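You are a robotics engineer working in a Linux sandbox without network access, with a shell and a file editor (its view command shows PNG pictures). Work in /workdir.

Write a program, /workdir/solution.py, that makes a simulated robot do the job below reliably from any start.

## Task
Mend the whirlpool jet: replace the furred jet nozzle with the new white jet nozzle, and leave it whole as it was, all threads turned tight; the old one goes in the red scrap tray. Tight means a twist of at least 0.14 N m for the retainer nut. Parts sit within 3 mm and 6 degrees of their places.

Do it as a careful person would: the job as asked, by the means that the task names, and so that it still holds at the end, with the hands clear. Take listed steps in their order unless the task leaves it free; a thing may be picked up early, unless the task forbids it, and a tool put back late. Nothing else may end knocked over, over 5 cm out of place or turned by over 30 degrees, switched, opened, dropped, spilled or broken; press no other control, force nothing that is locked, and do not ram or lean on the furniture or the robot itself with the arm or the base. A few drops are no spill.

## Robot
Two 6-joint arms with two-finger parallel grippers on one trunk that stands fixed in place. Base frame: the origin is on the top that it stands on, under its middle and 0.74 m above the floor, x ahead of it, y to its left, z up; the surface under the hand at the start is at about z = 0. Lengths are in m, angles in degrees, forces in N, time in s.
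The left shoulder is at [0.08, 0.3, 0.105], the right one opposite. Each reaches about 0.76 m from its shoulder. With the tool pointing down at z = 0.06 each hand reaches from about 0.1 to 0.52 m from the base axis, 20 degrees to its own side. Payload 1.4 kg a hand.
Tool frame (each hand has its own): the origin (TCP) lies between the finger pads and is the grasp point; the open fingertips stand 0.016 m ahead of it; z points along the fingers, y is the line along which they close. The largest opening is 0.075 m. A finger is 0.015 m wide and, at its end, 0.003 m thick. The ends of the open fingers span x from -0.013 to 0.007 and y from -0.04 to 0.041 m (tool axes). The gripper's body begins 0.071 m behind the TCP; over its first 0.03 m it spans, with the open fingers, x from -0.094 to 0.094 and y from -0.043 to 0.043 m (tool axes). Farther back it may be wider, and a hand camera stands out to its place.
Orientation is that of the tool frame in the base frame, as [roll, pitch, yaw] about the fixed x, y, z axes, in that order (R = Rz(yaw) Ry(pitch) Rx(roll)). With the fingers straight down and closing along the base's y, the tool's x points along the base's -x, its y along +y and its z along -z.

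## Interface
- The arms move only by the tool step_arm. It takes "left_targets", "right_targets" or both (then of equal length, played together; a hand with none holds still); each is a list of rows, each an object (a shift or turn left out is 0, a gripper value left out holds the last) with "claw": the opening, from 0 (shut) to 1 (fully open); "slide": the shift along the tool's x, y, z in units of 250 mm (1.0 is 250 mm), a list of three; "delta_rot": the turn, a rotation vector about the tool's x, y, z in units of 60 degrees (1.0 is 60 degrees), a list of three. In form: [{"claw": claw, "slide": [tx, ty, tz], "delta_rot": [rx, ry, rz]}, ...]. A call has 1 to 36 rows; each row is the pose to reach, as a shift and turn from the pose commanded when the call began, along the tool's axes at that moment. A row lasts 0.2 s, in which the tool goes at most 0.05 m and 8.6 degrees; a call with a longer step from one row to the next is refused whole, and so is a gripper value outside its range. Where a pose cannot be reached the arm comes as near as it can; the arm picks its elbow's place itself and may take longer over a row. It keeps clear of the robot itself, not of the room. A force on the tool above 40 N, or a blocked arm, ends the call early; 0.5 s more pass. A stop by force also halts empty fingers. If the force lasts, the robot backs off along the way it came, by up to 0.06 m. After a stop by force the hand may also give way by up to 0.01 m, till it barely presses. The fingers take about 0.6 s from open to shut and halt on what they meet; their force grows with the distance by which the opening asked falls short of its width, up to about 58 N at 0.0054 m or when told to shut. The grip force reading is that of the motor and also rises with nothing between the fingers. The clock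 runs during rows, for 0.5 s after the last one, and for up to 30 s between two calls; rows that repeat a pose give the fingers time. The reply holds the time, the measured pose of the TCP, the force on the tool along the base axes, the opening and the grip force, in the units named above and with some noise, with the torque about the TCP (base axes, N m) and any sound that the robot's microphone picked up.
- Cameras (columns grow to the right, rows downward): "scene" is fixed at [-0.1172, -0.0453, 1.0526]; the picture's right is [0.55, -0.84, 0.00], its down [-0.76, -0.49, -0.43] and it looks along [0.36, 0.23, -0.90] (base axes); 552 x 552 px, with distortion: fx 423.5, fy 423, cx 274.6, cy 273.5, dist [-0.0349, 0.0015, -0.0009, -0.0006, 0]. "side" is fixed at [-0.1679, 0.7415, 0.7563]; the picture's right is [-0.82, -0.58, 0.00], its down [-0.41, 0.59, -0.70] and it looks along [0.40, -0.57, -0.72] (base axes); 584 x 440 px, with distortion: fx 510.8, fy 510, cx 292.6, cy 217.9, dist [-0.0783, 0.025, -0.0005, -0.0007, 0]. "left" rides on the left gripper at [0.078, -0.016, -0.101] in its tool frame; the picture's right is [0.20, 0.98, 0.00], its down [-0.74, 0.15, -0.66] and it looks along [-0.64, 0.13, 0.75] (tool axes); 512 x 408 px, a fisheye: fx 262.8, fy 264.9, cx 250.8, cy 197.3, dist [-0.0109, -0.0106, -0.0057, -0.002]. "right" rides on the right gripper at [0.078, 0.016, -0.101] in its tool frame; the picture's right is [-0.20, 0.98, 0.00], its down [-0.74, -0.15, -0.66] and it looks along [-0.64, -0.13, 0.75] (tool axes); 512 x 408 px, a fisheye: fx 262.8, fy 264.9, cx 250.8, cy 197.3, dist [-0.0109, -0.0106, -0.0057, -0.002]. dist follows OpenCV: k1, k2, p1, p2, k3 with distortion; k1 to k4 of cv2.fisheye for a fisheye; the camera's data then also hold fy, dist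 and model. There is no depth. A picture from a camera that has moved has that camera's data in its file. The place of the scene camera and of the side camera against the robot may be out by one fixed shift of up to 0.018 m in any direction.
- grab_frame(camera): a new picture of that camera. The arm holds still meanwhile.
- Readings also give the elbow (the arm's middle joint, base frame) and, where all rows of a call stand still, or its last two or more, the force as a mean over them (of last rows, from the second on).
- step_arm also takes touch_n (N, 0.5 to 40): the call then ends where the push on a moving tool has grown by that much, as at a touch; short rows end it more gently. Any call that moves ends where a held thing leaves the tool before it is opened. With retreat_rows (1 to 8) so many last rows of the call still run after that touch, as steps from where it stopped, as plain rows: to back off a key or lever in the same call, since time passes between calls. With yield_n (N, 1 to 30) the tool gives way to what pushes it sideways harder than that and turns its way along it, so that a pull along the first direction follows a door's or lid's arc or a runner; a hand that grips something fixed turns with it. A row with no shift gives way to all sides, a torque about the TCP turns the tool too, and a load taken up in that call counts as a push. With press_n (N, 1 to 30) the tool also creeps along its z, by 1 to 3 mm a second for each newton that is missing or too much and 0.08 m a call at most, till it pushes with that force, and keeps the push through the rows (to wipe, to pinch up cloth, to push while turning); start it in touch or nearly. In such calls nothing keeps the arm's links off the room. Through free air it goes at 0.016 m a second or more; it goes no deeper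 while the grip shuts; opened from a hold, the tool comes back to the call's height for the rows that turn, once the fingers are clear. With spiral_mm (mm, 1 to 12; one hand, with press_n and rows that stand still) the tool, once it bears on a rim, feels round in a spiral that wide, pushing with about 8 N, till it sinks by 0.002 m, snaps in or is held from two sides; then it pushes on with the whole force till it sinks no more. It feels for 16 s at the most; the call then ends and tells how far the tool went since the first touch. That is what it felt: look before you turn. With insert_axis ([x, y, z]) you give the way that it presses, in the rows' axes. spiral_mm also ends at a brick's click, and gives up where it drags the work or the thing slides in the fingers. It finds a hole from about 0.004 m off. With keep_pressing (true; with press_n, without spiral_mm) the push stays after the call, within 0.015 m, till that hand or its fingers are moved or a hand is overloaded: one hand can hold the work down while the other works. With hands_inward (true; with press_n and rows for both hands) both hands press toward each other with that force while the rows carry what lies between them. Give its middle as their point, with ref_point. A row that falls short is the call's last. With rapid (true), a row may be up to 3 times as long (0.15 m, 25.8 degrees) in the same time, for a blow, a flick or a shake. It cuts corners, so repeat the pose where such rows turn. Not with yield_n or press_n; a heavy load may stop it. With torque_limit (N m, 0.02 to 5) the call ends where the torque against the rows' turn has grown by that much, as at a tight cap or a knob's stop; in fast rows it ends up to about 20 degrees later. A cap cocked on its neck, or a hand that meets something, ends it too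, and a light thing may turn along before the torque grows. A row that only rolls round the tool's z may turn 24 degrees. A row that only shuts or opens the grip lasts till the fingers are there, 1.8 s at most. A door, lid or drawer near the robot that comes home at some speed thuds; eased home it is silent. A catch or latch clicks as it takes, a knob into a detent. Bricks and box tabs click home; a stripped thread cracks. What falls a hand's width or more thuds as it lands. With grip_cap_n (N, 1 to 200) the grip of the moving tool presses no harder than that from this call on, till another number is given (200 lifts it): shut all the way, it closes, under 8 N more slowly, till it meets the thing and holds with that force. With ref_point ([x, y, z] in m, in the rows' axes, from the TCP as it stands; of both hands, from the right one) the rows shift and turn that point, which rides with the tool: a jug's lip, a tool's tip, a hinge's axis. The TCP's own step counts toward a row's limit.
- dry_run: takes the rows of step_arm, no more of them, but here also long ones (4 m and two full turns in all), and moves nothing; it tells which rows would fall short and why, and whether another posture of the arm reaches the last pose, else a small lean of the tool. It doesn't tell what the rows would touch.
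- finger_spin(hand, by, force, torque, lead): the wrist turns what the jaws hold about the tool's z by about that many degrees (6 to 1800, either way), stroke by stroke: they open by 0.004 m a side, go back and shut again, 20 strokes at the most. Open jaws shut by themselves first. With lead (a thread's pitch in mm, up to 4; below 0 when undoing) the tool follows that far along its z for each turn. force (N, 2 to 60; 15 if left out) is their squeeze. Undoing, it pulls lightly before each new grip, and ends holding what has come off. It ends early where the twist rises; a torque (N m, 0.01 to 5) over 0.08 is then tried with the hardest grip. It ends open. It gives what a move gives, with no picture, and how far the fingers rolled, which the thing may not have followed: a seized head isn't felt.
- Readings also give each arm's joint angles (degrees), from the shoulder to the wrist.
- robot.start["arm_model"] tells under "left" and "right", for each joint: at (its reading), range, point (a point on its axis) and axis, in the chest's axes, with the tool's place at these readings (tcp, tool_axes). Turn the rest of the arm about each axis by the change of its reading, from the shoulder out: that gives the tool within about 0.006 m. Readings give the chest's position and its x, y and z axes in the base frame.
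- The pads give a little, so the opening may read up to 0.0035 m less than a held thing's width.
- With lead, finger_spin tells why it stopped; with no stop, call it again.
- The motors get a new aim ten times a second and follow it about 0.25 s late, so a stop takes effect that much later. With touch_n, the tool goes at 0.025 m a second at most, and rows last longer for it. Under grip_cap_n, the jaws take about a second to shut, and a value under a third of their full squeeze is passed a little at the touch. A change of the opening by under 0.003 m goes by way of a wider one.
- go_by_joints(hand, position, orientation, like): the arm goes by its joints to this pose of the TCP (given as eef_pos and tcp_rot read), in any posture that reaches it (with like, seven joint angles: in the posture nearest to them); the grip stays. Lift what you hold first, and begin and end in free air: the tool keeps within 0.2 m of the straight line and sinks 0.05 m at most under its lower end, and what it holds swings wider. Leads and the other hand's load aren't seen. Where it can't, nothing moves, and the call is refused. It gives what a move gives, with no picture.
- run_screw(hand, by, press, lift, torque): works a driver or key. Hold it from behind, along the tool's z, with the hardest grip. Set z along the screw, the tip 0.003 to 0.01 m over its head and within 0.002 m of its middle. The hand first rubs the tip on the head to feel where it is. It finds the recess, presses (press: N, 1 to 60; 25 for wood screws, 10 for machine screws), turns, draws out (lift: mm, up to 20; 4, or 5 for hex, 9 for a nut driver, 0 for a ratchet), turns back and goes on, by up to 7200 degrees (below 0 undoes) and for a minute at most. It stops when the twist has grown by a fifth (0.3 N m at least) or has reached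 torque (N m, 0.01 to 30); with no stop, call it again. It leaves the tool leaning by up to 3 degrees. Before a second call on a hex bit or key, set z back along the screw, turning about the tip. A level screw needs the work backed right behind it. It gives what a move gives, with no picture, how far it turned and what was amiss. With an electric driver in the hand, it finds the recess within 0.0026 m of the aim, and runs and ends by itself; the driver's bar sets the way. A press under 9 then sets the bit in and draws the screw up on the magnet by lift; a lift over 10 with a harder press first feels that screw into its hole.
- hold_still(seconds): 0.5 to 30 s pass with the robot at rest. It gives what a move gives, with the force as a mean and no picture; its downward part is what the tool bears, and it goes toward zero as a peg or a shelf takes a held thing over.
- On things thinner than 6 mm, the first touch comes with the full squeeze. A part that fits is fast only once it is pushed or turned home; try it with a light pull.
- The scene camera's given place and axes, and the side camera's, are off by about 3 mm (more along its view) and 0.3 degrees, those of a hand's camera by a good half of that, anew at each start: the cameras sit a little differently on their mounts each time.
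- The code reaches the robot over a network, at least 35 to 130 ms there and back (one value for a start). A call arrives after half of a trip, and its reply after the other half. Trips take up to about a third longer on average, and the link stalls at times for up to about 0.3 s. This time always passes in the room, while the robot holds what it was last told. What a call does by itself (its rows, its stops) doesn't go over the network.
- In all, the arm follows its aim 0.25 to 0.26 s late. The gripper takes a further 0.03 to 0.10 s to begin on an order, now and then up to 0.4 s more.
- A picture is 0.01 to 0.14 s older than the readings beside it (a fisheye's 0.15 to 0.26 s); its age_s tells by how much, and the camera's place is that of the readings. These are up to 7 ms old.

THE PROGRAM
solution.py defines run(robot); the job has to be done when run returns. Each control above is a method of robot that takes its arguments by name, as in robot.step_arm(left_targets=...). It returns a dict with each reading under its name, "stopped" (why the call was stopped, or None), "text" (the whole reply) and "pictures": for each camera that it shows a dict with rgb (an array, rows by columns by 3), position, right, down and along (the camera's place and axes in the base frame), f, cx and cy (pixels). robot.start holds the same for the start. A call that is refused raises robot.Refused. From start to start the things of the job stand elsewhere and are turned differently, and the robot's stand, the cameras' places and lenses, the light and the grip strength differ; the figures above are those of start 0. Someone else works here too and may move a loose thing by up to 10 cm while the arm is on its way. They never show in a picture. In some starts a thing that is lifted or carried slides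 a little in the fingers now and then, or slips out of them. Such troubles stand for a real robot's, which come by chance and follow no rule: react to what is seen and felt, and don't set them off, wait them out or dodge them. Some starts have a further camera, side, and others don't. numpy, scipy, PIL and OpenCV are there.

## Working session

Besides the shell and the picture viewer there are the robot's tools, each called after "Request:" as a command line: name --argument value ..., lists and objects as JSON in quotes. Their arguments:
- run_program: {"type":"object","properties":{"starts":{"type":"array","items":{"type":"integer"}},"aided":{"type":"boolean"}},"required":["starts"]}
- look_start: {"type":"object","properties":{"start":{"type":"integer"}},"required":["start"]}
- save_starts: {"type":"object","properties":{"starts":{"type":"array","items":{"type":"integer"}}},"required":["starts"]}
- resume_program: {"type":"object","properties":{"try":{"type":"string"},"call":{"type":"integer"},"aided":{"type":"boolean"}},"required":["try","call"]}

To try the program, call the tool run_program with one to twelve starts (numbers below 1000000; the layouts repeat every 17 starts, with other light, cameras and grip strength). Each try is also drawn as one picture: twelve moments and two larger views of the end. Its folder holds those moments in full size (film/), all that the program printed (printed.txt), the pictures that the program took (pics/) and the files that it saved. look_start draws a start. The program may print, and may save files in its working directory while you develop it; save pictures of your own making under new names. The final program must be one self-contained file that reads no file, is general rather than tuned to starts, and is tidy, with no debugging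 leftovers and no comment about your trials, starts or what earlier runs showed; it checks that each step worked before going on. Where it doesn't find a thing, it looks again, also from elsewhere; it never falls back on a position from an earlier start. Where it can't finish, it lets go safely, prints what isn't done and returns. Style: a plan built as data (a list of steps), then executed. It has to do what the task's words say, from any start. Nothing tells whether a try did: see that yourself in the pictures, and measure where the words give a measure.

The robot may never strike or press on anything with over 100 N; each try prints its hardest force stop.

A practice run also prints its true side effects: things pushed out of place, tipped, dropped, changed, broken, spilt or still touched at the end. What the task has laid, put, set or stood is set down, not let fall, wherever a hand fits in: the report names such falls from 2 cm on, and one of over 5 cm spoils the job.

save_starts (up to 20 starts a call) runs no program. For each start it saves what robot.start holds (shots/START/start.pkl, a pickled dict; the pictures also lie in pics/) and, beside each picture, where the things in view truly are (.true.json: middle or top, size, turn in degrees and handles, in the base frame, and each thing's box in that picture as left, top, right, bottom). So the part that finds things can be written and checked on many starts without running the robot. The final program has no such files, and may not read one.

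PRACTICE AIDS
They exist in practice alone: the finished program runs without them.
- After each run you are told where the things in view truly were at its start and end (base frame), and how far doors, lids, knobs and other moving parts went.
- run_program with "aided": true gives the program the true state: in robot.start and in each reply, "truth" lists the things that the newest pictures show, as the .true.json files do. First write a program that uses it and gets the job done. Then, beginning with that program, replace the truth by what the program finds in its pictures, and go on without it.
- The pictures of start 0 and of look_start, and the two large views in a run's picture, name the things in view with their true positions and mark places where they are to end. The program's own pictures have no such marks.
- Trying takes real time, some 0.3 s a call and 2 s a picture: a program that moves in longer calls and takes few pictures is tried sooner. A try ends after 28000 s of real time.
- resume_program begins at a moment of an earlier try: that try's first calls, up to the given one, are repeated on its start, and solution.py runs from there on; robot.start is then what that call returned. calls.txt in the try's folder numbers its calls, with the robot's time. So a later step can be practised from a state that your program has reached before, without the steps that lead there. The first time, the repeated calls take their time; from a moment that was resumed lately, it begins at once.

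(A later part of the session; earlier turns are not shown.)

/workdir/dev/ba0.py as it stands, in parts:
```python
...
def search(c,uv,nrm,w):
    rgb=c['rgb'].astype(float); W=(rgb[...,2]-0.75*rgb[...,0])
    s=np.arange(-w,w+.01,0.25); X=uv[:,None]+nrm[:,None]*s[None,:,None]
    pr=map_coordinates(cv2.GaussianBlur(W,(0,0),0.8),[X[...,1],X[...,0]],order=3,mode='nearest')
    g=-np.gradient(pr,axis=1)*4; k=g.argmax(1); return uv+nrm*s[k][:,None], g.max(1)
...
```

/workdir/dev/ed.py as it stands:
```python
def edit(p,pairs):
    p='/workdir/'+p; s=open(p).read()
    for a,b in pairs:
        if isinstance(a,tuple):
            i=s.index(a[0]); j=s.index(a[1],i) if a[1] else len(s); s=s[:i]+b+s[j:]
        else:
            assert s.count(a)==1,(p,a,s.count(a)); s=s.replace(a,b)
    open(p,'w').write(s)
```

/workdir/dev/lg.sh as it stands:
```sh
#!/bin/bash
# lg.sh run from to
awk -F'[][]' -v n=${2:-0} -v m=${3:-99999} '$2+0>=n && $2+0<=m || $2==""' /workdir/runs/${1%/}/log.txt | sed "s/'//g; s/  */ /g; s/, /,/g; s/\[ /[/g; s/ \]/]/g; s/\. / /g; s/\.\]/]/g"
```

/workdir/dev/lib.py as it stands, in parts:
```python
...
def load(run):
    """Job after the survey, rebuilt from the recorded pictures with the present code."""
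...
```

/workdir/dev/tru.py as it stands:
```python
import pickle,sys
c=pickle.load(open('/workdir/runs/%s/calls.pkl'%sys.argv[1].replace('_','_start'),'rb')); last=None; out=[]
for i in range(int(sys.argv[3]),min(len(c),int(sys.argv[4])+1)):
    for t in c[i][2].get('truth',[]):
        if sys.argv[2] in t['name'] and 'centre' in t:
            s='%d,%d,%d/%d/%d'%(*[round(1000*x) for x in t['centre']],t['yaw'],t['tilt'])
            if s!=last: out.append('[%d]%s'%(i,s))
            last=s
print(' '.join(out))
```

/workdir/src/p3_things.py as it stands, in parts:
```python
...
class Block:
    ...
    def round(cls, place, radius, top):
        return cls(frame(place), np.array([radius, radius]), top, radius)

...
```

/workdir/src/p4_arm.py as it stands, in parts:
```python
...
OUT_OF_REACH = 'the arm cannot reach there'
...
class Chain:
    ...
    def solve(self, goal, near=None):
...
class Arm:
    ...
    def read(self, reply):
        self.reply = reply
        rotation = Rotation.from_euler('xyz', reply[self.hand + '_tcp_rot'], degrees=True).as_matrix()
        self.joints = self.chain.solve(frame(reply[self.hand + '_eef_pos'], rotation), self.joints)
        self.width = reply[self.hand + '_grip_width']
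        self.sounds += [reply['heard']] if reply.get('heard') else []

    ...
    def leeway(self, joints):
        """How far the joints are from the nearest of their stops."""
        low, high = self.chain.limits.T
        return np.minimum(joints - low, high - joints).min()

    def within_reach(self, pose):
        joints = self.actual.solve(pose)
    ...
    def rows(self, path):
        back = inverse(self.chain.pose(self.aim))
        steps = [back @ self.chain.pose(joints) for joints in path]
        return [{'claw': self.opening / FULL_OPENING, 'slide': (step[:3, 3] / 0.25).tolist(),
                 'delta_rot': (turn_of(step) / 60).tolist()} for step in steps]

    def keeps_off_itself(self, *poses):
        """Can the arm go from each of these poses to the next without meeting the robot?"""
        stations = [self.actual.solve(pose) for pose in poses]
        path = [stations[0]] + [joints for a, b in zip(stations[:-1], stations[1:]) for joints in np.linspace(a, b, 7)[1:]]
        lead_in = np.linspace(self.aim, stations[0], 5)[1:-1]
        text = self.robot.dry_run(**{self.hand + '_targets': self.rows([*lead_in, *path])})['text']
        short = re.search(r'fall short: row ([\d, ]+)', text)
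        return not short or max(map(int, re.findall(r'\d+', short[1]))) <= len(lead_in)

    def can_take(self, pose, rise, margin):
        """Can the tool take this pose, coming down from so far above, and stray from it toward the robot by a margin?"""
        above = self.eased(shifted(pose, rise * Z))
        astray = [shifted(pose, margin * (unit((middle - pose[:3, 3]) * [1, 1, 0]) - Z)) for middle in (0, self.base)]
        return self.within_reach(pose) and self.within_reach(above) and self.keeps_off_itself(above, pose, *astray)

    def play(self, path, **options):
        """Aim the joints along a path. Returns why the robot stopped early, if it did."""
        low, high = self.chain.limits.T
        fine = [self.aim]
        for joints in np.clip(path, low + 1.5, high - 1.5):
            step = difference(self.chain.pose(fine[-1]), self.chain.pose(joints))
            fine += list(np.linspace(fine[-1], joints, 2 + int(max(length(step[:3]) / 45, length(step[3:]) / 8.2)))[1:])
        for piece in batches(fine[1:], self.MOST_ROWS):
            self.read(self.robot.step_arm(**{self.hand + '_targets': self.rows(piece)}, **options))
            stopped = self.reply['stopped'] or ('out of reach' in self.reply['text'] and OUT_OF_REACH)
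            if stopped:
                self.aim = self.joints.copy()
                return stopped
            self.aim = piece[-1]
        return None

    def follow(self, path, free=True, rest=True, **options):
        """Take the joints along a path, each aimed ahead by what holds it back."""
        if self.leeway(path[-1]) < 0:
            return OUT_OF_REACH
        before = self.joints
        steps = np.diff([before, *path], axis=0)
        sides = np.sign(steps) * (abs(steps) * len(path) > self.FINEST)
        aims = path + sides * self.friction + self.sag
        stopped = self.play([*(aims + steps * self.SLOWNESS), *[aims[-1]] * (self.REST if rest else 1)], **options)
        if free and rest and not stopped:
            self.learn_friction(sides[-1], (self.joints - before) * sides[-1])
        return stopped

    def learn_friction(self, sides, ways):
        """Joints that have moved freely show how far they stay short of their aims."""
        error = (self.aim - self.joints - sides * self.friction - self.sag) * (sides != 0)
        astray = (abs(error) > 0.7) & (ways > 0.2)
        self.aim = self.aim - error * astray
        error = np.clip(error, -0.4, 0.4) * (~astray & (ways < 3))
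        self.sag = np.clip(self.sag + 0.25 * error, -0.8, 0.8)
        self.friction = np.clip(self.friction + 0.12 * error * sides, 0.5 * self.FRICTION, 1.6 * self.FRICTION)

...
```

Request:
run_program --starts '[34,36,44,45,53,18,20,21]' --aided true

```text
start 34: the program ran to its end; ended at 612 s after 336 calls; force stops 0; side effects: none; picture: runs/024_start34/film.png
truly, at the start (base frame, m): white jet nozzle middle [0.115, 0.183, 0.018], turned -78.0 degrees; chrome trim ring middle [0.23, 0.287, 0.073], turned -90.0 degrees; furred jet nozzle middle [0.23, 0.287, 0.083], turned -90.0 degrees; jet scrap top [0.152, 0.442, 0.004], turned -107.0 degrees; jet leaflet middle [0.509, 0.281, 0.133], turned -98.0 degrees; drain cover middle [0.36, -0.333, 0.004], turned -90.0 degrees; drain leaflet middle [0.544, -0.243, 0.133], turned -90.0 degrees; green mosaic tile middle [0.388, -0.088, 0.006], turned -88.0 degrees; white mosaic tile middle [0.308, -0.088, 0.006], turned -87.0 degrees; green mosaic tile middle [0.228, -0.088, 0.006], turned -95.0 degrees; spacer block middle [0.145, -0.203, 0.007], turned 0.0 degrees; red scrap tray middle [0.152, 0.442, 0.013], turned -107.0 degrees; blue mosaic tile middle [0.388, -0.003, 0.006], turned -92.0 degrees; blue mosaic tile middle [0.308, -0.003, 0.006], turned -86.0 degrees; spacer block middle [0.145, -0.103, 0.007], turned 0.0 degrees; white mosaic tile middle [0.228, -0.003, 0.006], turned -93.0 degrees
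truly, at the end (base frame, m): white jet nozzle middle [0.23, 0.287, 0.083], turned -48.0 degrees; retainer nut middle [0.23, 0.287, 0.074], turned -17.0 degrees; chrome trim ring middle [0.23, 0.287, 0.073], turned -90.0 degrees; furred jet nozzle middle [0.156, 0.446, 0.022], turned -28.0 degrees; jet scrap top [0.152, 0.442, 0.004], turned -107.0 degrees; drain cover middle [0.36, -0.333, 0.004], turned -90.0 degrees; drain leaflet middle [0.544, -0.243, 0.133], turned -90.0 degrees; red scrap tray middle [0.152, 0.442, 0.013], turned -107.0 degrees; green mosaic tile middle [0.388, -0.088, 0.006], turned -88.0 degrees; white mosaic tile middle [0.308, -0.088, 0.006], turned -87.0 degrees; jet leaflet middle [0.509, 0.281, 0.133], turned -98.0 degrees; green mosaic tile middle [0.228, -0.088, 0.006], turned -95.0 degrees; spacer block middle [0.145, -0.203, 0.007], turned 0.0 degrees; blue mosaic tile middle [0.388, -0.003, 0.006], turned -92.0 degrees; white mosaic tile middle [0.228, -0.003, 0.006], turned -93.0 degrees; blue mosaic tile middle [0.308, -0.003, 0.006], turned -86.0 degrees

start 36: the program ran to its end; ended at 375 s after 337 calls; force stops 0; side effects: none; picture: runs/024_start36/film.png
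truly, at the start (base frame, m): white jet nozzle middle [0.138, 0.248, 0.018], turned 136.0 degrees; chrome trim ring middle [0.23, 0.287, 0.073], turned -90.0 degrees; furred jet nozzle middle [0.23, 0.287, 0.083], turned -90.0 degrees; jet scrap top [0.191, 0.117, 0.004], turned -157.0 degrees; jet leaflet middle [0.517, 0.253, 0.133], turned -92.0 degrees; drain cover middle [0.36, -0.333, 0.004], turned -90.0 degrees; drain leaflet middle [0.544, -0.243, 0.133], turned -90.0 degrees; green mosaic tile middle [0.388, -0.088, 0.006], turned -88.0 degrees; white mosaic tile middle [0.308, -0.088, 0.006], turned -87.0 degrees; red scrap tray middle [0.191, 0.117, 0.013], turned -157.0 degrees; green mosaic tile middle [0.228, -0.088, 0.006], turned -95.0 degrees; spacer block middle [0.145, -0.203, 0.007], turned 0.0 degrees; blue mosaic tile middle [0.388, -0.003, 0.006], turned -92.0 degrees; blue mosaic tile middle [0.308, -0.003, 0.006], turned -86.0 degrees; spacer block middle [0.145, -0.103, 0.007], turned 0.0 degrees; white mosaic tile middle [0.228, -0.003, 0.006], turned -93.0 degrees
truly, at the end (base frame, m): white jet nozzle middle [0.065, 0.285, 0.011], turned -67.0 degrees; retainer nut middle [0.316, 0.429, 0.011], turned -125.0 degrees; chrome trim ring middle [0.313, 0.148, 0.017], turned -111.0 degrees; furred jet nozzle middle [0.191, 0.119, 0.022], turned -141.0 degrees; jet scrap top [0.191, 0.117, 0.004], turned -157.0 degrees; drain cover middle [0.36, -0.333, 0.004], turned -90.0 degrees; drain leaflet middle [0.544, -0.243, 0.133], turned -90.0 degrees; red scrap tray middle [0.191, 0.117, 0.013], turned -157.0 degrees; green mosaic tile middle [0.388, -0.088, 0.006], turned -88.0 degrees; white mosaic tile middle [0.308, -0.088, 0.006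], turned -87.0 degrees; hair basket middle [0.15, -0.003, 0.023], turned -90.0 degrees; white mosaic tile middle [0.228, -0.003, 0.006], turned -93.0 degrees; spacer block middle [0.145, -0.203, 0.007], turned 0.0 degrees; green mosaic tile middle [0.228, -0.088, 0.006], turned -95.0 degrees; blue mosaic tile middle [0.388, -0.003, 0.006], turned -92.0 degrees; blue mosaic tile middle [0.308, -0.003, 0.006], turned -86.0 degrees

start 44: the program ran to its end; ended at 663 s after 359 calls; force stops 0; side effects: none; picture: runs/024_start44/film.png
truly, at the start (base frame, m): white jet nozzle middle [0.193, 0.018, 0.018], turned -137.0 degrees; retainer nut middle [0.28, 0.137, 0.074], turned -90.0 degrees; chrome trim ring middle [0.28, 0.137, 0.073], turned -90.0 degrees; furred jet nozzle middle [0.28, 0.137, 0.083], turned -90.0 degrees; jet scrap top [0.241, 0.311, 0.004], turned -95.0 degrees; white mosaic tile middle [0.358, -0.238, 0.006], turned -87.0 degrees; green mosaic tile middle [0.438, -0.238, 0.006], turned -88.0 degrees; green mosaic tile middle [0.278, -0.238, 0.006], turned -95.0 degrees; red scrap tray middle [0.241, 0.311, 0.013], turned -95.0 degrees; blue mosaic tile middle [0.358, -0.153, 0.006], turned -86.0 degrees; blue mosaic tile middle [0.438, -0.153, 0.006], turned -92.0 degrees; drain leaflet middle [0.594, -0.393, 0.133], turned -90.0 degrees; white mosaic tile middle [0.278, -0.153, 0.006], turned -93.0 degrees; jet leaflet middle [0.557, 0.129, 0.133], turned -99.0 degrees; drain cover middle [0.41, -0.483, 0.004], turned -90.0 degrees; spacer block middle [0.195, -0.253, 0.007], turned 0.0 degrees
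truly, at the end (base frame, m): white jet nozzle middle [0.28, 0.136, 0.083], turned -110.0 degrees; retainer nut middle [0.28, 0.137, 0.074], turned -27.0 degrees; chrome trim ring middle [0.28, 0.137, 0.073], turned -96.0 degrees; furred jet nozzle middle [0.265, 0.311, 0.022], turned -46.0 degrees; jet scrap top [0.241, 0.311, 0.004], turned -95.0 degrees; white mosaic tile middle [0.358, -0.238, 0.006], turned -87.0 degrees; green mosaic tile middle [0.438, -0.238, 0.006], turned -88.0 degrees; green mosaic tile middle [0.278, -0.238, 0.006], turned -95.0 degrees; blue mosaic tile middle [0.358, -0.153, 0.006], turned -86.0 degrees; blue mosaic tile middle [0.438, -0.153, 0.006], turned -92.0 degrees; drain leaflet middle [0.594, -0.393, 0.133], turned -90.0 degrees; white mosaic tile middle [0.278, -0.153, 0.006], turned -93.0 degrees; drain cover middle [0.41, -0.483, 0.004], turned -90.0 degrees; red scrap tray middle [0.241, 0.311, 0.013], turned -95.0 degrees; spacer block middle [0.195, -0.253, 0.007], turned 0.0 degrees; spacer block middle [0.195, -0.353, 0.007], turned 0.0 degrees

start 45: the program ran to its end; ended at 622 s after 338 calls; force stops 0; side effects: none; picture: runs/024_start45/film.png
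truly, at the start (base frame, m): white jet nozzle middle [0.165, 0.381, 0.018], turned -139.0 degrees; retainer nut middle [0.28, 0.337, 0.074], turned -90.0 degrees; chrome trim ring middle [0.28, 0.337, 0.073], turned -90.0 degrees; furred jet nozzle middle [0.28, 0.337, 0.083], turned -90.0 degrees; jet scrap top [0.2, 0.5, 0.004], turned -79.0 degrees; drain cover middle [0.41, -0.283, 0.004], turned -90.0 degrees; jet leaflet middle [0.582, 0.311, 0.133], turned -86.0 degrees; drain leaflet middle [0.594, -0.193, 0.133], turned -90.0 degrees; spacer block middle [0.195, -0.153, 0.007], turned 0.0 degrees; blue mosaic tile middle [0.358, 0.047, 0.006], turned -86.0 degrees; blue mosaic tile middle [0.438, 0.047, 0.006], turned -92.0 degrees; green mosaic tile middle [0.438, -0.038, 0.006], turned -88.0 degrees; white mosaic tile middle [0.358, -0.038, 0.006], turned -87.0 degrees; white mosaic tile middle [0.278, 0.047, 0.006], turned -93.0 degrees; red scrap tray middle [0.2, 0.5, 0.013], turned -79.0 degrees; green mosaic tile middle [0.278, -0.038, 0.006], turned -95.0 degrees
truly, at the end (base frame, m): white jet nozzle middle [0.28, 0.337, 0.083], turned 161.0 degrees; retainer nut middle [0.28, 0.337, 0.074], turned -23.0 degrees; chrome trim ring middle [0.28, 0.337, 0.073], turned -91.0 degrees; furred jet nozzle middle [0.202, 0.493, 0.022], turned -156.0 degrees; jet scrap top [0.2, 0.5, 0.004], turned -79.0 degrees; drain cover middle [0.41, -0.283, 0.004], turned -90.0 degrees; drain leaflet middle [0.594, -0.193, 0.133], turned -90.0 degrees; red scrap tray middle [0.2, 0.5, 0.013], turned -79.0 degrees; spacer block middle [0.195, -0.153, 0.007], turned 0.0 degrees; green mosaic tile middle [0.438, -0.038, 0.006], turned -88.0 degrees; white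 mosaic tile middle [0.358, -0.038, 0.006], turned -87.0 degrees; jet leaflet middle [0.582, 0.311, 0.133], turned -86.0 degrees; green mosaic tile middle [0.278, -0.038, 0.006], turned -95.0 degrees; white mosaic tile middle [0.278, 0.047, 0.006], turned -93.0 degrees; hair basket middle [0.2, 0.047, 0.023], turned -90.0 degrees; spacer block middle [0.195, -0.053, 0.007], turned 0.0 degrees

start 53: the program ran to its end; ended at 657 s after 552 calls; force stops 0; side effects: none; picture: runs/024_start53/film.png
truly, at the start (base frame, m): white jet nozzle middle [0.138, 0.248, 0.018], turned 136.0 degrees; chrome trim ring middle [0.23, 0.287, 0.073], turned -90.0 degrees; furred jet nozzle middle [0.23, 0.287, 0.083], turned -90.0 degrees; jet scrap top [0.191, 0.117, 0.004], turned -157.0 degrees; jet leaflet middle [0.518, 0.253, 0.133], turned -92.0 degrees; drain cover middle [0.36, -0.333, 0.004], turned -90.0 degrees; drain leaflet middle [0.544, -0.243, 0.133], turned -90.0 degrees; green mosaic tile middle [0.388, -0.088, 0.006], turned -88.0 degrees; white mosaic tile middle [0.308, -0.088, 0.006], turned -87.0 degrees; red scrap tray middle [0.191, 0.117, 0.013], turned -157.0 degrees; green mosaic tile middle [0.228, -0.088, 0.006], turned -95.0 degrees; spacer block middle [0.145, -0.203, 0.007], turned 0.0 degrees; blue mosaic tile middle [0.388, -0.003, 0.006], turned -92.0 degrees; blue mosaic tile middle [0.308, -0.003, 0.006], turned -86.0 degrees; spacer block middle [0.145, -0.103, 0.007], turned 0.0 degrees; white mosaic tile middle [0.228, -0.003, 0.006], turned -93.0 degrees
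truly, at the end (base frame, m): white jet nozzle middle [0.23, 0.286, 0.083], turned 130.0 degrees; retainer nut middle [0.23, 0.287, 0.074], turned 160.0 degrees; chrome trim ring middle [0.23, 0.287, 0.073], turned -90.0 degrees; furred jet nozzle middle [0.195, 0.116, 0.022], turned -140.0 degrees; jet scrap top [0.191, 0.117, 0.004], turned -157.0 degrees; drain cover middle [0.36, -0.333, 0.004], turned -90.0 degrees; drain leaflet middle [0.544, -0.243, 0.133], turned -90.0 degrees; red scrap tray middle [0.191, 0.117, 0.013], turned -157.0 degrees; green mosaic tile middle [0.388, -0.088, 0.006], turned -88.0 degrees; white mosaic tile middle [0.308, -0.088, 0.006], turned -87.0 degrees; jet leaflet middle [0.518, 0.253, 0.133], turned -92.0 degrees; green mosaic tile middle [0.228, -0.088, 0.006], turned -95.0 degrees; spacer block middle [0.145, -0.203, 0.007], turned 0.0 degrees; blue mosaic tile middle [0.388, -0.003, 0.006], turned -92.0 degrees; blue mosaic tile middle [0.308, -0.003, 0.006], turned -86.0 degrees; white mosaic tile middle [0.228, -0.003, 0.006], turned -93.0 degrees

start 18: the program ran to its end; ended at 595 s after 315 calls; force stops 0; side effects: none; picture: runs/024_start18/film.png
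truly, at the start (base frame, m): white jet nozzle middle [0.346, 0.023, 0.018], turned 143.0 degrees; retainer nut middle [0.28, 0.137, 0.074], turned -90.0 degrees; chrome trim ring middle [0.28, 0.137, 0.073], turned -90.0 degrees; furred jet nozzle middle [0.28, 0.137, 0.083], turned -90.0 degrees; jet scrap top [0.137, 0.053, 0.004], turned -43.0 degrees; green mosaic tile middle [0.438, -0.238, 0.006], turned -88.0 degrees; white mosaic tile middle [0.358, -0.238, 0.006], turned -87.0 degrees; green mosaic tile middle [0.278, -0.238, 0.006], turned -95.0 degrees; blue mosaic tile middle [0.438, -0.153, 0.006], turned -92.0 degrees; blue mosaic tile middle [0.358, -0.153, 0.006], turned -86.0 degrees; drain leaflet middle [0.594, -0.393, 0.133], turned -90.0 degrees; white mosaic tile middle [0.278, -0.153, 0.006], turned -93.0 degrees; jet leaflet middle [0.537, 0.116, 0.133], turned -99.0 degrees; drain cover middle [0.41, -0.483, 0.004], turned -90.0 degrees; spacer block middle [0.195, -0.253, 0.007], turned 0.0 degrees; spacer block middle [0.195, -0.353, 0.007], turned 0.0 degrees
truly, at the end (base frame, m): white jet nozzle middle [0.28, 0.137, 0.083], turned 161.0 degrees; retainer nut middle [0.28, 0.137, 0.074], turned -19.0 degrees; chrome trim ring middle [0.28, 0.137, 0.073], turned -85.0 degrees; furred jet nozzle middle [0.136, 0.055, 0.022], turned -126.0 degrees; jet scrap top [0.137, 0.053, 0.004], turned -43.0 degrees; green mosaic tile middle [0.438, -0.238, 0.006], turned -88.0 degrees; white mosaic tile middle [0.358, -0.238, 0.006], turned -87.0 degrees; green mosaic tile middle [0.278, -0.238, 0.006], turned -95.0 degrees; blue mosaic tile middle [0.438, -0.153, 0.006], turned -92.0 degrees; blue mosaic tile middle [0.358, -0.153, 0.006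], turned -86.0 degrees; drain leaflet middle [0.594, -0.393, 0.133], turned -90.0 degrees; white mosaic tile middle [0.278, -0.153, 0.006], turned -93.0 degrees; red scrap tray middle [0.137, 0.053, 0.013], turned -43.0 degrees; drain cover middle [0.41, -0.483, 0.004], turned -90.0 degrees; spacer block middle [0.195, -0.253, 0.007], turned 0.0 degrees; spacer block middle [0.195, -0.353, 0.007], turned 0.0 degrees

start 20: the simulator could not run this start; take another

start 21: the program ran to its end; ended at 588 s after 320 calls; force stops 0; side effects: none; picture: runs/024_start21/film.png
truly, at the start (base frame, m): white jet nozzle middle [0.386, 0.008, 0.018], turned 63.0 degrees; retainer nut middle [0.28, 0.137, 0.074], turned -90.0 degrees; chrome trim ring middle [0.28, 0.137, 0.073], turned -90.0 degrees; furred jet nozzle middle [0.28, 0.137, 0.083], turned -90.0 degrees; jet scrap top [0.251, 0.296, 0.004], turned -102.0 degrees; white mosaic tile middle [0.358, -0.238, 0.006], turned -87.0 degrees; green mosaic tile middle [0.438, -0.238, 0.006], turned -88.0 degrees; green mosaic tile middle [0.278, -0.238, 0.006], turned -95.0 degrees; red scrap tray middle [0.251, 0.296, 0.013], turned -102.0 degrees; blue mosaic tile middle [0.358, -0.153, 0.006], turned -86.0 degrees; blue mosaic tile middle [0.438, -0.153, 0.006], turned -92.0 degrees; drain leaflet middle [0.594, -0.393, 0.133], turned -90.0 degrees; white mosaic tile middle [0.278, -0.153, 0.006], turned -93.0 degrees; drain cover middle [0.41, -0.483, 0.004], turned -90.0 degrees; spacer block middle [0.195, -0.253, 0.007], turned 0.0 degrees; spacer block middle [0.195, -0.353, 0.007], turned 0.0 degrees
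truly, at the end (base frame, m): white jet nozzle middle [0.28, 0.138, 0.083], turned 68.0 degrees; retainer nut middle [0.28, 0.137, 0.074], turned -24.0 degrees; chrome trim ring middle [0.28, 0.137, 0.073], turned -100.0 degrees; furred jet nozzle middle [0.252, 0.297, 0.022], turned -54.0 degrees; jet scrap top [0.251, 0.296, 0.004], turned -102.0 degrees; white mosaic tile middle [0.358, -0.238, 0.006], turned -87.0 degrees; green mosaic tile middle [0.438, -0.238, 0.006], turned -88.0 degrees; green mosaic tile middle [0.278, -0.238, 0.006], turned -95.0 degrees; blue mosaic tile middle [0.358, -0.153, 0.006], turned -86.0 degrees; blue mosaic tile middle [0.438, -0.153, 0.006], turned -92.0 degrees; drain leaflet middle [0.594, -0.393, 0.133], turned -90.0 degrees; red scrap tray middle [0.251, 0.296, 0.013], turned -102.0 degrees; white mosaic tile middle [0.278, -0.153, 0.006], turned -93.0 degrees; drain cover middle [0.41, -0.483, 0.004], turned -90.0 degrees; spacer block middle [0.195, -0.253, 0.007], turned 0.0 degrees; spacer block middle [0.195, -0.353, 0.007], turned 0.0 degrees
```

```bash
cd /workdir; python3 dev/ev.py 024 | cut -c1-190; python3 dev/tru.py 024_36 "white jet" 0 400; python3 dev/tru.py 024_53 "retainer" 380 560
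```

```text
## 024_start18 calls 316 t596 lower -1 2 -1 -2 -1 26 -2 | 
## 024_start21 calls 321 t588 lower 1 2 -2 -2 -1 -3 | W tilt22@168
## 024_start34 calls 337 t612 lower 1 -1 0 -2 1 -4 | 
## 024_start36 calls 338 t375 lower 1 -1 -1 | W tilt102@336
     [299] ["left hand out of reach, approached as far as the arm can: row 1 (row 1: the arm would meet the robot's body; short by 0.005 m and 1.0 degrees)"]
     [299] seat the white nozzle: the arm cannot reach there
     [300] ["left hand out of reach, approached as far as the arm can: row 1 (row 1: the arm would meet the robot's body; short by 0.003 m and 1.0 degrees)"]
     [301] ["left hand out of reach, approached as far as the arm can: row 1 (row 1: the arm would meet the robot's body; short by 0.018 m and 1.0 degrees)"]
     [303] ["left hand out of reach, approached as far as the arm can: row 1 (row 1: the arm would meet the robot's body; short by 0.033 m and 1.0 degrees)"]
     [303] seat the white nozzle: the arm cannot reach there
     [305] ["left hand out of reach, approached as far as the arm can: row 1 (row 1: the arm would meet the robot's body; short by 0.015 m and 1.0 degrees)"]
     [307] ["left hand out of reach, approached as far as the arm can: row 1 (row 1: the arm would meet the robot's body; short by 0.033 m and 1.0 degrees)"]
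     [307] seat the white nozzle: the arm cannot reach there
     [308] ["left hand out of reach, approached as far as the arm can: row 1 (row 1: the arm would meet the robot's body; short by 0.003 m and 1.0 degrees)"]
     [309] ["left hand out of reach, approached as far as the arm can: row 1 (row 1: the arm would meet the robot's body; short by 0.02 m and 2.0 degrees)"]
     [311] ["left hand out of reach, approached as far as the arm can: row 1 (row 1: the arm would meet the robot's body; short by 0.033 m and 1.0 degrees)"]
     [311] seat the white nozzle: the arm cannot reach there
     [312] ["left hand out of reach, approached as far as the arm can: row 1 (row 1: the arm would meet the robot's body; short by 0.003 m and 1.0 degrees)"]
     [313] ["left hand out of reach, approached as far as the arm can: row 1 (row 1: the arm would meet the robot's body; short by 0.022 m and 1.0 degrees)"]
     [316] ["left hand out of reach, approached as far as the arm can: row 1 (row 1: the arm would meet the robot's body; short by 0.027 m and 2.0 degrees)"]
     [318] ["left hand out of reach, approached as far as the arm can: row 1 (row 1: the arm would meet the robot's body; short by 0.018 m and 1.0 degrees)"]
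     [321] ["left hand out of reach, approached as far as the arm can: row 1 (row 1: the arm would meet the robot's body; short by 0.028 m and 2.0 degrees)"]
     [323] ["left hand out of reach, approached as far as the arm can: row 1 (row 1: the arm would meet the robot's body; short by 0.018 m and 1.0 degrees)"]
     [326] ["left hand out of reach, approached as far as the arm can: row 1 (row 1: the arm would meet the robot's body; short by 0.028 m and 2.0 degrees)"]
     [327] ["left hand out of reach, approached as far as the arm can: row 1 (row 1: the arm would meet the robot's body; short by 0.003 m and 1.0 degrees)"]
     [328] ["left hand out of reach, approached as far as the arm can: row 1 (row 1: the arm would meet the robot's body; short by 0.021 m and 1.0 degrees)"]
     [331] ["left hand out of reach, approached as far as the arm can: row 1 (row 1: the arm would meet the robot's body; short by 0.027 m and 2.0 degrees)"]
     [333] ["left hand out of reach, approached as far as the arm can: row 1 (row 1: the arm would meet the robot's body; short by 0.019 m and 1.0 degrees)"]
     [334] ["left hand out of reach, approached as far as the arm can: row 1 (row 1: the arm would meet the robot's body; short by 0.006 m and 1.0 degrees)"]
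     [337] ["left hand out of reach, approached as far as the arm can: row 1 (row 1: the arm would meet the robot's body; short by 0.015 m and 2.0 degrees)"]
     [337] not done: seat the white nozzle; screw the retainer nut on tight; snap the trim ring on; stand clear
## 024_start44 calls 360 t663 lower 1 -1 -2 -2 6 0 24 -3 | 
     [241] screw the retainer nut on tight: the retainer nut does not go into its place
## 024_start45 calls 339 t622 lower 0 2 4 -1 0 -3 | 
## 024_start53 calls 553 t657 lower 2 -2 -1 -2 6 0 25 -3 | 
[0]138,248,18/136/0 [296]138,249,18/136/0 [297]136,250,48/136/0 [299]126,254,67/136/3 [300]124,255,67/136/3 [304]124,255,68/136/3 [313]124,254,68/136/3 [322]124,254,69/136/3 [324]125,254,69/136/3 [333]125,254,69/137/3 [336]65,285,11/-67/102
[380]310,428,11/84/0 [424]310,428,11/83/0 [425]309,428,36/83/1 [427]305,426,123/83/2 [428]228,285,125/167/1 [430]225,284,103/165/1 [432]226,283,98/164/0 [434]227,285,95/164/1 [436]228,285,104/166/1 [438]228,285,99/165/0 [440]229,285,95/165/1 [442]229,285,105/165/0 [444]230,285,101/165/1 [446]229,285,96/165/1 [448]230,285,91/165/1 [449]230,284,87/165/1 [450]230,284,86/165/2 [453]230,287,81/164/3 [454]230,286,81/165/3 [455]230,287,79/54/0 [456]230,287,79/-28/0 [463]230,287,78/-136/0 [464]230,287,78/143/0 [471]230,287,78/144/0 [472]230,287,77/34/0 [473]230,287,77/-47/0 [480]230,287,76/-156/0 [481]230,287,76/123/0 [487]230,287,75/12/0 [488]230,287,75/-70/0 [494]230,287,74/180/0 [495]230,287,74/161/0 [496]230,287,74/160/0
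```

```bash
cd /workdir && dev/lg.sh 024_start36 280 312 | grep -v DRY | sed 's/left hand out of reach,approached as far as the arm can://' | cut -c1-210; python3 - <<'E'
import pickle,numpy as np
c=pickle.load(open('/workdir/runs/024_start36/calls.pkl','rb'))
for i in (296,297,298,299,300,301,302):
    n,k,o=c[i]; print(i,n,o.get('left_joint angles'),o.get('stopped'),o['text'][-330:] if i in(298,299) else '')
    if i in (299,300,301): print(np.round([r['slide'] for r in k['left_targets']][:3],4)*250)
E
```

```text
[289] plan_grip (white nozzle) -> (<[140.2 247.4 -4.3] z[0 0] y1>,<[0 0 40] z[0 0] y180>)
[291] mv t334 n5 <[139.5 247.2 134.8] z[0.1 -0.3] y-180> lag [-0.6 -0.1 -1.3 1.5 0.5 0.8] F [-3 -0.9 -4.7] Tz 0.01 w 47.7 
[292] mv t337 n10 <[141.3 245.6 56] z[0 -0.3] y-178> lag [-0.8 -0.3 0.6 0.9 0.4 0.5] F [-0.3 -1.7 2.8] Tz -0.05 w 31.8 
[293] look S[230 287 61]/-90/0 W[138 248 18]/136/0 N[316 429 11]/-125/0 R[313 148 17]/-111/0 F[191 119 22]/-141/0 T[191 117 13]/-157/0
[293] fit_part (white nozzle) -> (<[139.8 247.6 -2] z[0.3 0.4] y-0>,0.612)
[294] mv t339 n5 <[138.4 248 61.4] z[0 -0.2] y-178> lag [-0.7 -1.1 -0.9 0.8 0.3 0.5] F [-1.4 -1.7 -3.8] Tz 0.02 w 31.8 
[295] mv t341 n8 <[139.1 247.7 37.2] z[-0.3 -0.1] y-178> lag [-0.6 -0.4 0.8 0.2 0.3 0.2] F [-1.3 -1.8 2.5] Tz 0.06 w 31.8 
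[296] mv t344 n5 <[138.7 248 36.8] z[-0.6 -0] y-178> lag [-0.5 -0.7 0.8 0.1 0.4 0.2] F [0.4 -2 3.1] Tz -0.01 w 14.0 
[297] mv t346 n8 <[137 248.8 67.2] z[-0.9 0.2] y-178> lag [-0.3 -1.2 -1 0.8 0.2 0.3] F [-0.4 0.2 -4.2] Tz -0.01 w 14.0 
[299] mv t347 n7 <[127.2 253 85.8] z[-3.1 1] y-178> lag [-0.2 0.9 -11.6 8.4 0.5 0.4] F [-0.4 0.2 -5.1] Tz 0.02 w 14.0 [" row 1 (row 1: the arm would meet the robots body; short by 0.005 m and 1.0 degrees)"]
[299] seat the white nozzle: the arm cannot reach there
[300] mv t347 n2 <[124.6 254 86.5] z[-3.7 1.3] y-178> lag [-0.3 -0.7 -0 -0 0.3 0.1] F [0 0.2 -5.7] Tz 0.01 w 14.0 [" row 1 (row 1: the arm would meet the robots body; short by 0.003 m and 1.0 degrees)"]
[301] mv t348 n9 <[124.6 254 86.6] z[-3.7 1.3] y-178> lag [-0.2 -8.5 -10.8 9.3 0.3 0.3] F [-0.3 0.6 -3.2] Tz 0.00 w 14.0 [" row 1 (row 1: the arm would meet the robots body; short by 0.018 m and 1.0 degrees)"]
[301] ===== seat the white nozzle
[303] mv t349 n6 <[124.6 254 86.7] z[-3.7 1.3] y-178> lag [-0.2 -5.5 -9.8 9 0.3 0.3] F [0 -1.1 -3.9] Tz -0.01 w 14.0 [" row 1 (row 1: the arm would meet the robots body; short by 0.033 m and 1.0 degrees)"]
[303] seat the white nozzle: the arm cannot reach there
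[304] mv t350 n2 <[124.6 254 86.8] z[-3.7 1.3] y-178> lag [-0.2 -0.7 -0 0.6 0.3 0.3] F [-0.5 0.9 -4.5] Tz -0.01 w 14.0 
[305] mv t351 n9 <[124.6 254 86.9] z[-3.7 1.3] y-178> lag [-0.2 -8.5 -10.7 9.3 0.3 0.3] F [0 0.7 -3.5] Tz 0.00 w 14.0 [" row 1 (row 1: the arm would meet the robots body; short by 0.015 m and 1.0 degrees)"]
[305] ===== seat the white nozzle
[307] mv t352 n6 <[124.6 254 87] z[-3.7 1.3] y-178> lag [-0.2 -5.5 -9.7 8.9 0.3 0.3] F [-0.1 -0.6 -3.4] Tz 0.01 w 14.0 [" row 1 (row 1: the arm would meet the robots body; short by 0.033 m and 1.0 degrees)"]
[307] seat the white nozzle: the arm cannot reach there
[308] mv t352 n2 <[124.7 254 87] z[-3.7 1.3] y-178> lag [-0.2 -0.7 -0.1 0.7 0.3 0.3] F [0.4 0.3 -3] Tz 0.01 w 14.0 [" row 1 (row 1: the arm would meet the robots body; short by 0.003 m and 1.0 degrees)"]
[309] mv t353 n8 <[125.1 254 87.1] z[-3.6 1.3] y-178> lag [-0.2 -8.5 -10.7 9.3 0.2 0.3] F [0 0 -3.8] Tz 0.01 w 14.0 [" row 1 (row 1: the arm would meet the robots body; short by 0.02 m and 2.0 degrees)"]
[309] ===== seat the white nozzle
[311] mv t354 n6 <[125.2 254 87.2] z[-3.6 1.3] y-178> lag [-0.2 -5.3 -9.7 8.9 0.3 0.3] F [-0.7 -0.4 -3.9] Tz 0.04 w 14.0 [" row 1 (row 1: the arm would meet the robots body; short by 0.033 m and 1.0 degrees)"]
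[311] seat the white nozzle: the arm cannot reach there
[312] mv t355 n2 <[125.2 254 87.2] z[-3.6 1.3] y-178> lag [-0.2 -0.7 -0.1 0.7 0.3 0.3] F [-0.8 0.2 -3.1] Tz 0.04 w 14.0 [" row 1 (row 1: the arm would meet the robots body; short by 0.003 m and 1.0 degrees)"]
296 step_arm [25.3, -31.2, 0.0, 147.2, 62.7, 90.7, 25.2] None 
297 step_arm [25.3, -32.6, 0.0, 140.8, 70.8, 90.7, 25.0] None 
298 dry_run None None every row is in reach
299 step_arm [25.5, -33.0, 0.0, 137.3, 77.1, 90.6, 25.1] None orque: [0.0, 0.0, 0.0]
right_grip_width: 0.0753
right_finger_force: 0.0
right_joint angles: [0.7, 25.6, 0.0, 74.7, 82.3, 89.7, 1.0]
right_elbow: [0.1932, -0.3007, 0.3435]
left joints allow a turn about the tool's z of: [20.0, 0.0]
chest position: [-0.0, -0.0, 0.105]
chest axes: [[1.0, 0.0, 0.0], [0.0, 1.0, 0.0], [0.0, 0.0, 1.0]]
[[ 15.8     7.975 -23.925]
 [ 14.725   7.85  -43.05 ]
 [  4.125   3.15  -60.8  ]]
300 step_arm [25.4, -33.0, 0.0, 137.2, 77.8, 90.6, 25.0] None 
[[ 1.575  1.8   -1.375]
 [ 1.575  1.8   -1.375]]
301 step_arm [25.4, -33.0, 0.0, 137.2, 77.8, 90.6, 25.0] None 
[[  6.55    4.275 -16.4  ]
 [  6.875   4.525 -26.   ]
 [  7.175   4.8   -35.625]]
302 dry_run None None 
```

```bash
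cd /workdir && python3 - <<'E'
import pickle,numpy as np,glob
for d in sorted(glob.glob('runs/024_*')+glob.glob('runs/019_*')):
    try: c=pickle.load(open(d+'/calls.pkl','rb'))
    except Exception: continue
    L=[t for n,k,o in c for t in o.get('truth',[]) if 'retainer' in t['name']]
    Wn=[t for n,k,o in c for t in o.get('truth',[]) if 'white jet' in t['name']]
    print(d[5:],L[0]['centre'][2],L[0]['yaw'],'->',L[-1]['centre'][2],L[-1]['yaw'],Wn[-1]['centre'][2])
print(L[-1]); print([t for t in c[-1][2]['truth'] if 'centre' not in t])
E
dev/lg.sh 024_start53 447 457 | cut -c1-150; dev/lg.sh 024_start53 492 512 | grep -v -E "look|fit_|jet <" | cut -c1-150
```

```text
019_start19 0.074 -90.0 -> 0.011 -114.0 0.018
019_start22 0.074 -90.0 -> 0.074 8.0 0.083
019_start25 0.074 -90.0 -> 0.074 -36.0 0.083
019_start26 0.074 -90.0 -> 0.074 43.0 0.083
019_start29 0.074 -90.0 -> 0.074 -20.0 0.083
019_start30 0.074 -90.0 -> 0.074 -17.0 0.083
019_start31 0.074 -90.0 -> 0.074 -35.0 0.083
019_start33 0.074 -90.0 -> 0.074 -16.0 0.083
019_start35 0.074 -90.0 -> 0.074 -21.0 0.083
019_start38 0.074 -90.0 -> 0.074 -18.0 0.083
024_start18 0.074 -90.0 -> 0.074 -19.0 0.083
024_start21 0.074 -90.0 -> 0.074 -24.0 0.083
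024_start34 0.074 -90.0 -> 0.074 -17.0 0.083
024_start36 0.074 -90.0 -> 0.011 -125.0 0.011
024_start44 0.074 -90.0 -> 0.074 -27.0 0.083
024_start45 0.074 -90.0 -> 0.074 -23.0 0.083
024_start53 0.074 -90.0 -> 0.074 160.0 0.083
{'name': 'retainer nut', 'centre': [0.23, 0.287, 0.074], 'size': [0.049, 0.049, 0.021], 'yaw': 160.0, 'tilt': 0, 'foot_top_z': [0.064, 0.085]}
[{'name': 'jet scrap', 'top': [0.191, 0.117, 0.004], 'size': [0.079, 0.114], 'yaw': -157.0}]
[447] look S[230 287 61]/-90/0 W[230 286 83]/130/0 N[229 285 96]/165/1 R[319 146 17]/-116/0 F[195 116 22]/-140/0 T[191 117 13]/-157/0
[447] fit_part (retainer nut) -> (<[229.9 286.1 86.1] z[-0.4 -0.7] y88>,0.711)
[447] in_hand <[-1.6 0.5 20.6] z[0.5 -0.7] y180>
[447] jet <[231.4 287.1 56.3] z[-0.4 -0.5] y1> held <[-1.3 -0.7 29.8] z[0.1 -0.2] y88>
[448] mv t424 n7 <[231.6 286 101.9] z[1.3 0.1] y-91> lag [-0.1 0.6 0.4 -0.3 -0.4 -0.1] F [0.2 -0.2 3.1] Tz 0.00 w 47.2 
[449] mv t426 n7 <[231.3 284.6 97.1] z[1.1 0.1] y-92> lag [-0.2 0.5 0.5 -0.5 -0.5 -0.4] F [0.2 2.2 3] Tz -0.06 w 47.2 
[450] mv t428 n7 <[231.2 285.1 96.6] z[1.5 0.2] y-92> lag [-0.4 0.5 1.3 -1.3 -0.5 -0.3] F [1.1 0.3 8.9] Tz 0.00 w 47.2 
[450] lower () -> 0.00565
[451] mv t432 n16 <[231.8 284.8 96.6] z[1.2 0] y-92> lag [-0.1 0.9 -0.7 -1.3 -0.3 -0.7] F [-3.8 -0.6 1.4] Tz 0.08 w 47.2 
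[452] mv t436 n16 <[231.7 284.5 96.4] z[1.2 0.3] y-92> lag [-0.5 1.2 -0.9 -1.3 -0.8 -1] F [-4.9 -0.3 1.7] Tz 0.06 w 47.2 
[453] mv t440 n16 <[232.3 287.5 91.5] z[0.8 0.9] y-92> lag [0.1 0.8 -1.6 -0.5 -1.4 -0.3] F [-4.9 -1.2 -4] Tz 0.06 w 47.1 
[453] rub () -> True
[454] mv t442 n7 <[231.2 287.3 91.3] z[1.6 0.3] y-91> lag [0 0.2 1.2 -1.3 -1.3 -0.2] F [2.9 0.2 7.6] Tz 0.02 w 47.1 
[454] lower () -> 0.000338
[456] mv t452 n34 <[230.4 286.9 89.6] z[-0.2 0.1] y77> lag [-0.2 -0.4 0.8 -0.3 -0.5 0.1] F [5.6 -1.5 7.2] Tz 0.03 w 47.1 
[457] mv t453 n2 <[230.7 287 89.7] z[-0.1 0.2] y77> lag [-0.2 -0 -0.4 0.1 -0.6 -0.3] F [-0.2 3.3 0.1] Tz -0.03 w 47.1 
[492] mv t557 n30 <[231.4 287.2 84.7] z[-0.2 0.3] y-92> lag [-0.8 -0.6 0.4 0.8 -0.7 0.2] F [4 -1.5 2.2] Tz 0.08 w 67.9 
[493] mv t560 n5 <[231 287.3 84.5] z[-0.1 0.3] y-92> lag [-0.7 -0.6 0.3 0.8 -0.7 0.5] F [4.2 -1.6 2.1] Tz 0.02 w 48.0 
[495] mv t567 n34 <[228.5 288.3 82.6] z[-0.4 -0.1] y136> lag [8.1 -8.4 6 2.6 0 -50.3] F [-1.4 1.3 -0.1] Tz -0.22 w 47.8 [stopped in row 5 (left hand):
[496] mv t569 n30 <[228.5 287.9 82.7] z[-0.5 -0.1] y135> lag [4.8 -3.9 2.7 1.3 -0.4 -25.3] F [0.1 0.9 -1.5] Tz 0.11 w 47.8 [stopped in row 6 (left han
[497] mv t571 n5 <[229.1 287.8 82.7] z[-0.4 -0.1] y135> lag [0.2 0 -0.5 -0.6 -0.4 -1.9] F [-2.1 2.2 -2.2] Tz 0.32 w 47.8 
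[498] mv t572 n5 <[228.8 287.8 82.7] z[-0.7 -0.1] y135> lag [0.5 0.6 -1.5 -0 -0.4 -2.9] F [-6.3 2.1 -5.8] Tz 0.49 w 47.8 
[498] tighten () -> True
[499] mv t573 n2 <[228.4 288.1 82.9] z[-0.7 -0.1] y135> lag [-0.1 0.2 -0.5 0.1 -0.4 -0.4] F [-1.8 0.4 -2.1] Tz 0.04 w 48.1 
[500] mv t575 n3 <[228.5 288.1 83] z[-0.7 -0.1] y135> lag [-0.1 0.1 -0.5 0.1 -0.4 -0.4] F [-1.2 0.8 -2.6] Tz 0.03 w 68.0 
[501] mv t577 n7 <[228 287.9 116.1] z[-0.9 -0.1] y135> lag [-0.2 -0.6 -1.1 0.2 -0.4 -0.2] F [0.2 0.8 -3.8] Tz 0.01 w 68.0 
[502] see_fitted (retainer nut) -> (0.538,0.337,0.277)
[502] sits (retainer nut) -> True
[502] ===== snap the trim ring on
[503] plan_grip (trim ring) -> (<[319.8 143.5 0.1] z[0 0] y-33>,<[0 0 26] z[0 0] y180>)
[506] mv t581 n11 <[321.1 141.5 117.4] z[0.5 -1] y148> lag [0.2 1 -1.4 0.3 0.1 -0.1] F [-5.8 4.7 -3.5] Tz 0.04 w 74.9 
[507] mv t583 n6 <[322 141.1 88.7] z[0.5 -0.8] y148> lag [0.1 0.8 1.1 -0.3 0.6 -0.4] F [0.5 -0.6 2.6] Tz 0.04 w 74.9 
[508] confirm (trim ring) -> True
[509] plan_grip (trim ring) -> (<[318.7 142.6 -0.8] z[0 0] y-33>,<[0 0 26] z[0 0] y180>)
[511] mv t586 n5 <[317.7 143.9 89.4] z[-0.5 -0.3] y147> lag [0.4 0.2 -0.6 0.4 0.2 -0.1] F [-0.9 1.1 -0.6] Tz 0.07 w 74.9 
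[512] mv t588 n7 <[317.3 142.7 59.6] z[-0.3 -0] y147> lag [0.2 0.7 0.3 -0.5 0.5 -0.3] F [-0 0.8 2.6] Tz 0.07 w 74.9 
```

```bash
cd /workdir && dev/lg.sh 024_start44 231 243 | grep -v -E "fit_|in_hand" | cut -c1-150; python3 dev/tru.py 024_44 "retainer" 230 262;  python3 dev/tru.py 024_44 "white jet" 230 262; grep " rub " runs/024*/log.txt | sed 's/runs.024_//; s/.log.txt//; s/  */ /g' | tr '\n' ' '
```

```text
[231] mv t401 n7 <[281.9 128.4 111.9] z[1.7 -1.1] y-123> lag [0.3 -0.7 0.8 -0.5 -0.3 0.1] F [5.4 -1.4 2] Tz -0.07 w 47.7 
[232] look S[280 137 61]/-90/0 W[280 137 83]/-108/0 N[283 132 103]/-27/1 R[133 144 17]/-118/0 F[265 311 22]/-46/0 T[241 311 13]/-95/0
[232] jet <[280.3 133.6 56.4] z[-0.8 -0.1] y-1> held <[3.4 -3.5 35.7] z[-0.3 0.7] y57>
[233] mv t403 n7 <[279.8 131.7 107.7] z[1.6 -0.2] y-123> lag [0.4 -0.8 1 -1.4 0.6 -0.3] F [5.9 -2.4 2.5] Tz -0.03 w 47.7 
[234] look S[280 137 61]/-90/0 W[280 137 83]/-108/0 N[280 135 98]/-27/1 R[133 144 17]/-118/0 F[265 311 22]/-46/0 T[241 311 13]/-95/0
[234] jet <[280.8 134.4 56.2] z[-0.9 -0.4] y-1> held <[1 -0.5 31.6] z[-0.1 0.1] y57>
[235] mv t405 n7 <[279.4 132 103.5] z[1.5 -0.4] y-123> lag [0.4 0.4 0.9 -1.3 0.2 -0.4] F [2 -1.2 2.9] Tz 0.00 w 47.7 
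[236] mv t407 n7 <[279.4 131.6 95.7] z[1.1 -0.1] y-123> lag [0.2 0.9 0.8 -1.2 -0.1 -0.4] F [-0.1 0.2 2.6] Tz -0.02 w 47.7 
[237] mv t409 n6 <[280.4 131.5 96] z[2 -0.6] y-123> lag [0 -0.3 1.2 -1.4 -0.1 -0.4] F [4.7 -2.7 3.7] Tz -0.01 w 47.7 
[237] lower () -> 0.00616
[238] mv t413 n16 <[281.4 130.4 95] z[0.8 -0.1] y-123> lag [0 0.8 -0 -1.7 0.1 -0.3] F [-4.2 1.9 -0.6] Tz -0.01 w 47.7 
[239] mv t417 n16 <[280 131 95] z[0.9 0.1] y-123> lag [0 1.1 -0.4 -1.9 0.1 -0.4] F [-3.5 1.5 0.2] Tz 0.00 w 47.7 
[240] mv t420 n16 <[278.9 129.3 94.8] z[0.8 -0.1] y-123> lag [-0.4 1.3 -0.6 -1.9 0.2 -0.9] F [-6.2 1.9 -1.4] Tz 0.11 w 47.7 
[241] mv t424 n16 <[280.1 131 94.4] z[0.9 0.6] y-123> lag [-0.2 1.2 -0.5 -2.2 -0.3 -0.8] F [-5.6 2.2 -1.1] Tz 0.04 w 47.7 
[241] rub () -> False
[241] screw the retainer nut on tight: the retainer nut does not go into its place
[242] mv t425 n2 <[279.3 130.1 95] z[0.9 0.6] y-124> lag [0 0.4 -0.1 -0.9 -0 -0.5] F [0.2 1.1 0.8] Tz -0.06 w 47.7 
[243] mv t427 n8 <[279.2 130 134.5] z[0.4 0.9] y-124> lag [0.3 -0.2 -0.8 -0.6 -0.1 -0.3] F [-1.7 2.1 -4.2] Tz -0.03 w 47.7 
[243] ===== screw the retainer nut on tight
[230]284,135,107/-28/1 [231]283,132,103/-27/1 [233]280,135,98/-27/1 [235]280,135,95/-27/1 [236]280,135,87/-27/0 [237]281,135,87/-27/1 [238]281,133,87/-27/0 [239]280,134,86/-27/0 [240]278,132,87/-27/0 [241]280,134,86/-28/1 [243]279,134,125/-28/1 [245]279,134,126/-28/1 [247]280,132,108/-27/1 [249]280,134,103/-27/1 [251]279,136,94/-27/0 [253]280,135,89/-27/1 [254]280,136,86/-27/1 [255]280,137,80/-26/0 [257]280,137,79/-137/0 [258]280,137,79/142/0
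[230]280,137,83/-108/0 [238]281,136,83/-109/0 [240]280,135,84/-109/4 [241]280,136,83/-110/0
start18:[303] rub () -> True start44:[241] rub () -> False start44:[347] rub () -> True start53:[453] rub () -> True start53:[541] rub () -> True 
```

```bash
cd /workdir && cat > /tmp/e.py <<'E'
exec(open('/workdir/dev/ed.py').read())
edit('src/p4_arm.py',[
(("    def keeps_off_itself","    def can_take"),
'''    def falls_short(self, path):
        """The last row of this path of the joints that the robot would not reach; 0 if it reaches all."""
        text = self.robot.dry_run(**{self.hand + '_targets': self.rows(path)})['text']
        short = re.search(r'fall short: row ([\\d, ]+)', text)
        return max(map(int, re.findall(r'\\d+', short[1]))) if short else 0

    def keeps_off_itself(self, *poses):
        """Can the arm go from each of these poses to the next without meeting the robot?"""
        stations = [self.actual.solve(pose) for pose in poses]
        path = [stations[0]] + [joints for a, b in zip(stations[:-1], stations[1:]) for joints in np.linspace(a, b, 7)[1:]]
        lead_in = np.linspace(self.aim, stations[0], 5)[1:-1]
        return self.falls_short([*lead_in, *path]) <= len(lead_in)

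'''),
("""        low, high = self.chain.limits.T
        fine = [self.aim]
        for joints in np.clip(path, low + 1.5, high - 1.5):
""","""        fine = [self.aim]
        for joints in path:
"""),
(('        """Take the joints along a path, each aimed ahead','    def learn_friction'),
'''        """Take the joints along a path, each aimed ahead by what holds it back; slowly where the robot itself is close."""
        if self.leeway(path[-1]) < 0:
            return OUT_OF_REACH
        before, (low, high) = self.joints, self.chain.limits.T
        for slowdown, ahead in ((1, True), (4, True), (4, False)):
            steps = np.repeat(np.diff([before, *path], axis=0), slowdown, axis=0) / slowdown
            sides = np.sign(steps) * (abs(steps) * len(steps) > self.FINEST)
            aims = before + np.cumsum(steps, axis=0) + ahead * (sides * self.friction + self.sag)
            aims = np.clip([*(aims + ahead * steps * self.SLOWNESS), aims[-1]], low + 1.5, high - 1.5)
            if not self.falls_short(aims[np.linspace(0, len(steps), min(len(aims), 36)).astype(int)]):
                break
        else:
            return OUT_OF_REACH
        stopped = self.play([*aims, *[aims[-1]] * (self.REST - 1)], **options)
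        if free and ahead and not stopped:
            self.learn_friction(sides[-1], (self.joints - before) * sides[-1])
        return stopped

'''),
("def follow(self, path, free=True, rest=True, **options)","def follow(self, path, free=True, **options)"),
])
E
grep -n "rest=" src/*.py; python3 /tmp/e.py; grep -n "\.play(" src/*.py; python3 - <<'E'
import pickle
c=pickle.load(open('/workdir/runs/024_start36/calls.pkl','rb'))
print(c[0][2]['arm_model']['left']['range'])
print({o['text'][:400] for n,k,o in c[200:215] if n=='dry_run'})
E
```

```text
src/p4_arm.py:182:    def follow(self, path, free=True, rest=True, **options):
src/p4_arm.py:199:        stopped = self.play([*aims, *[aims[-1]] * (self.REST - 1)], **options)
src/p4_arm.py:253:        self.play([self.joints + self.sag] * 2)
src/p4_arm.py:257:        self.play([self.aim] * rows, **options)
[[-148.0, 173.0], [-88.0, 118.0], [0.0, 0.0], [2.0, 175.0], [-88.0, 88.0], [2.0, 178.0], [-118.0, 118.0]]
set()
```

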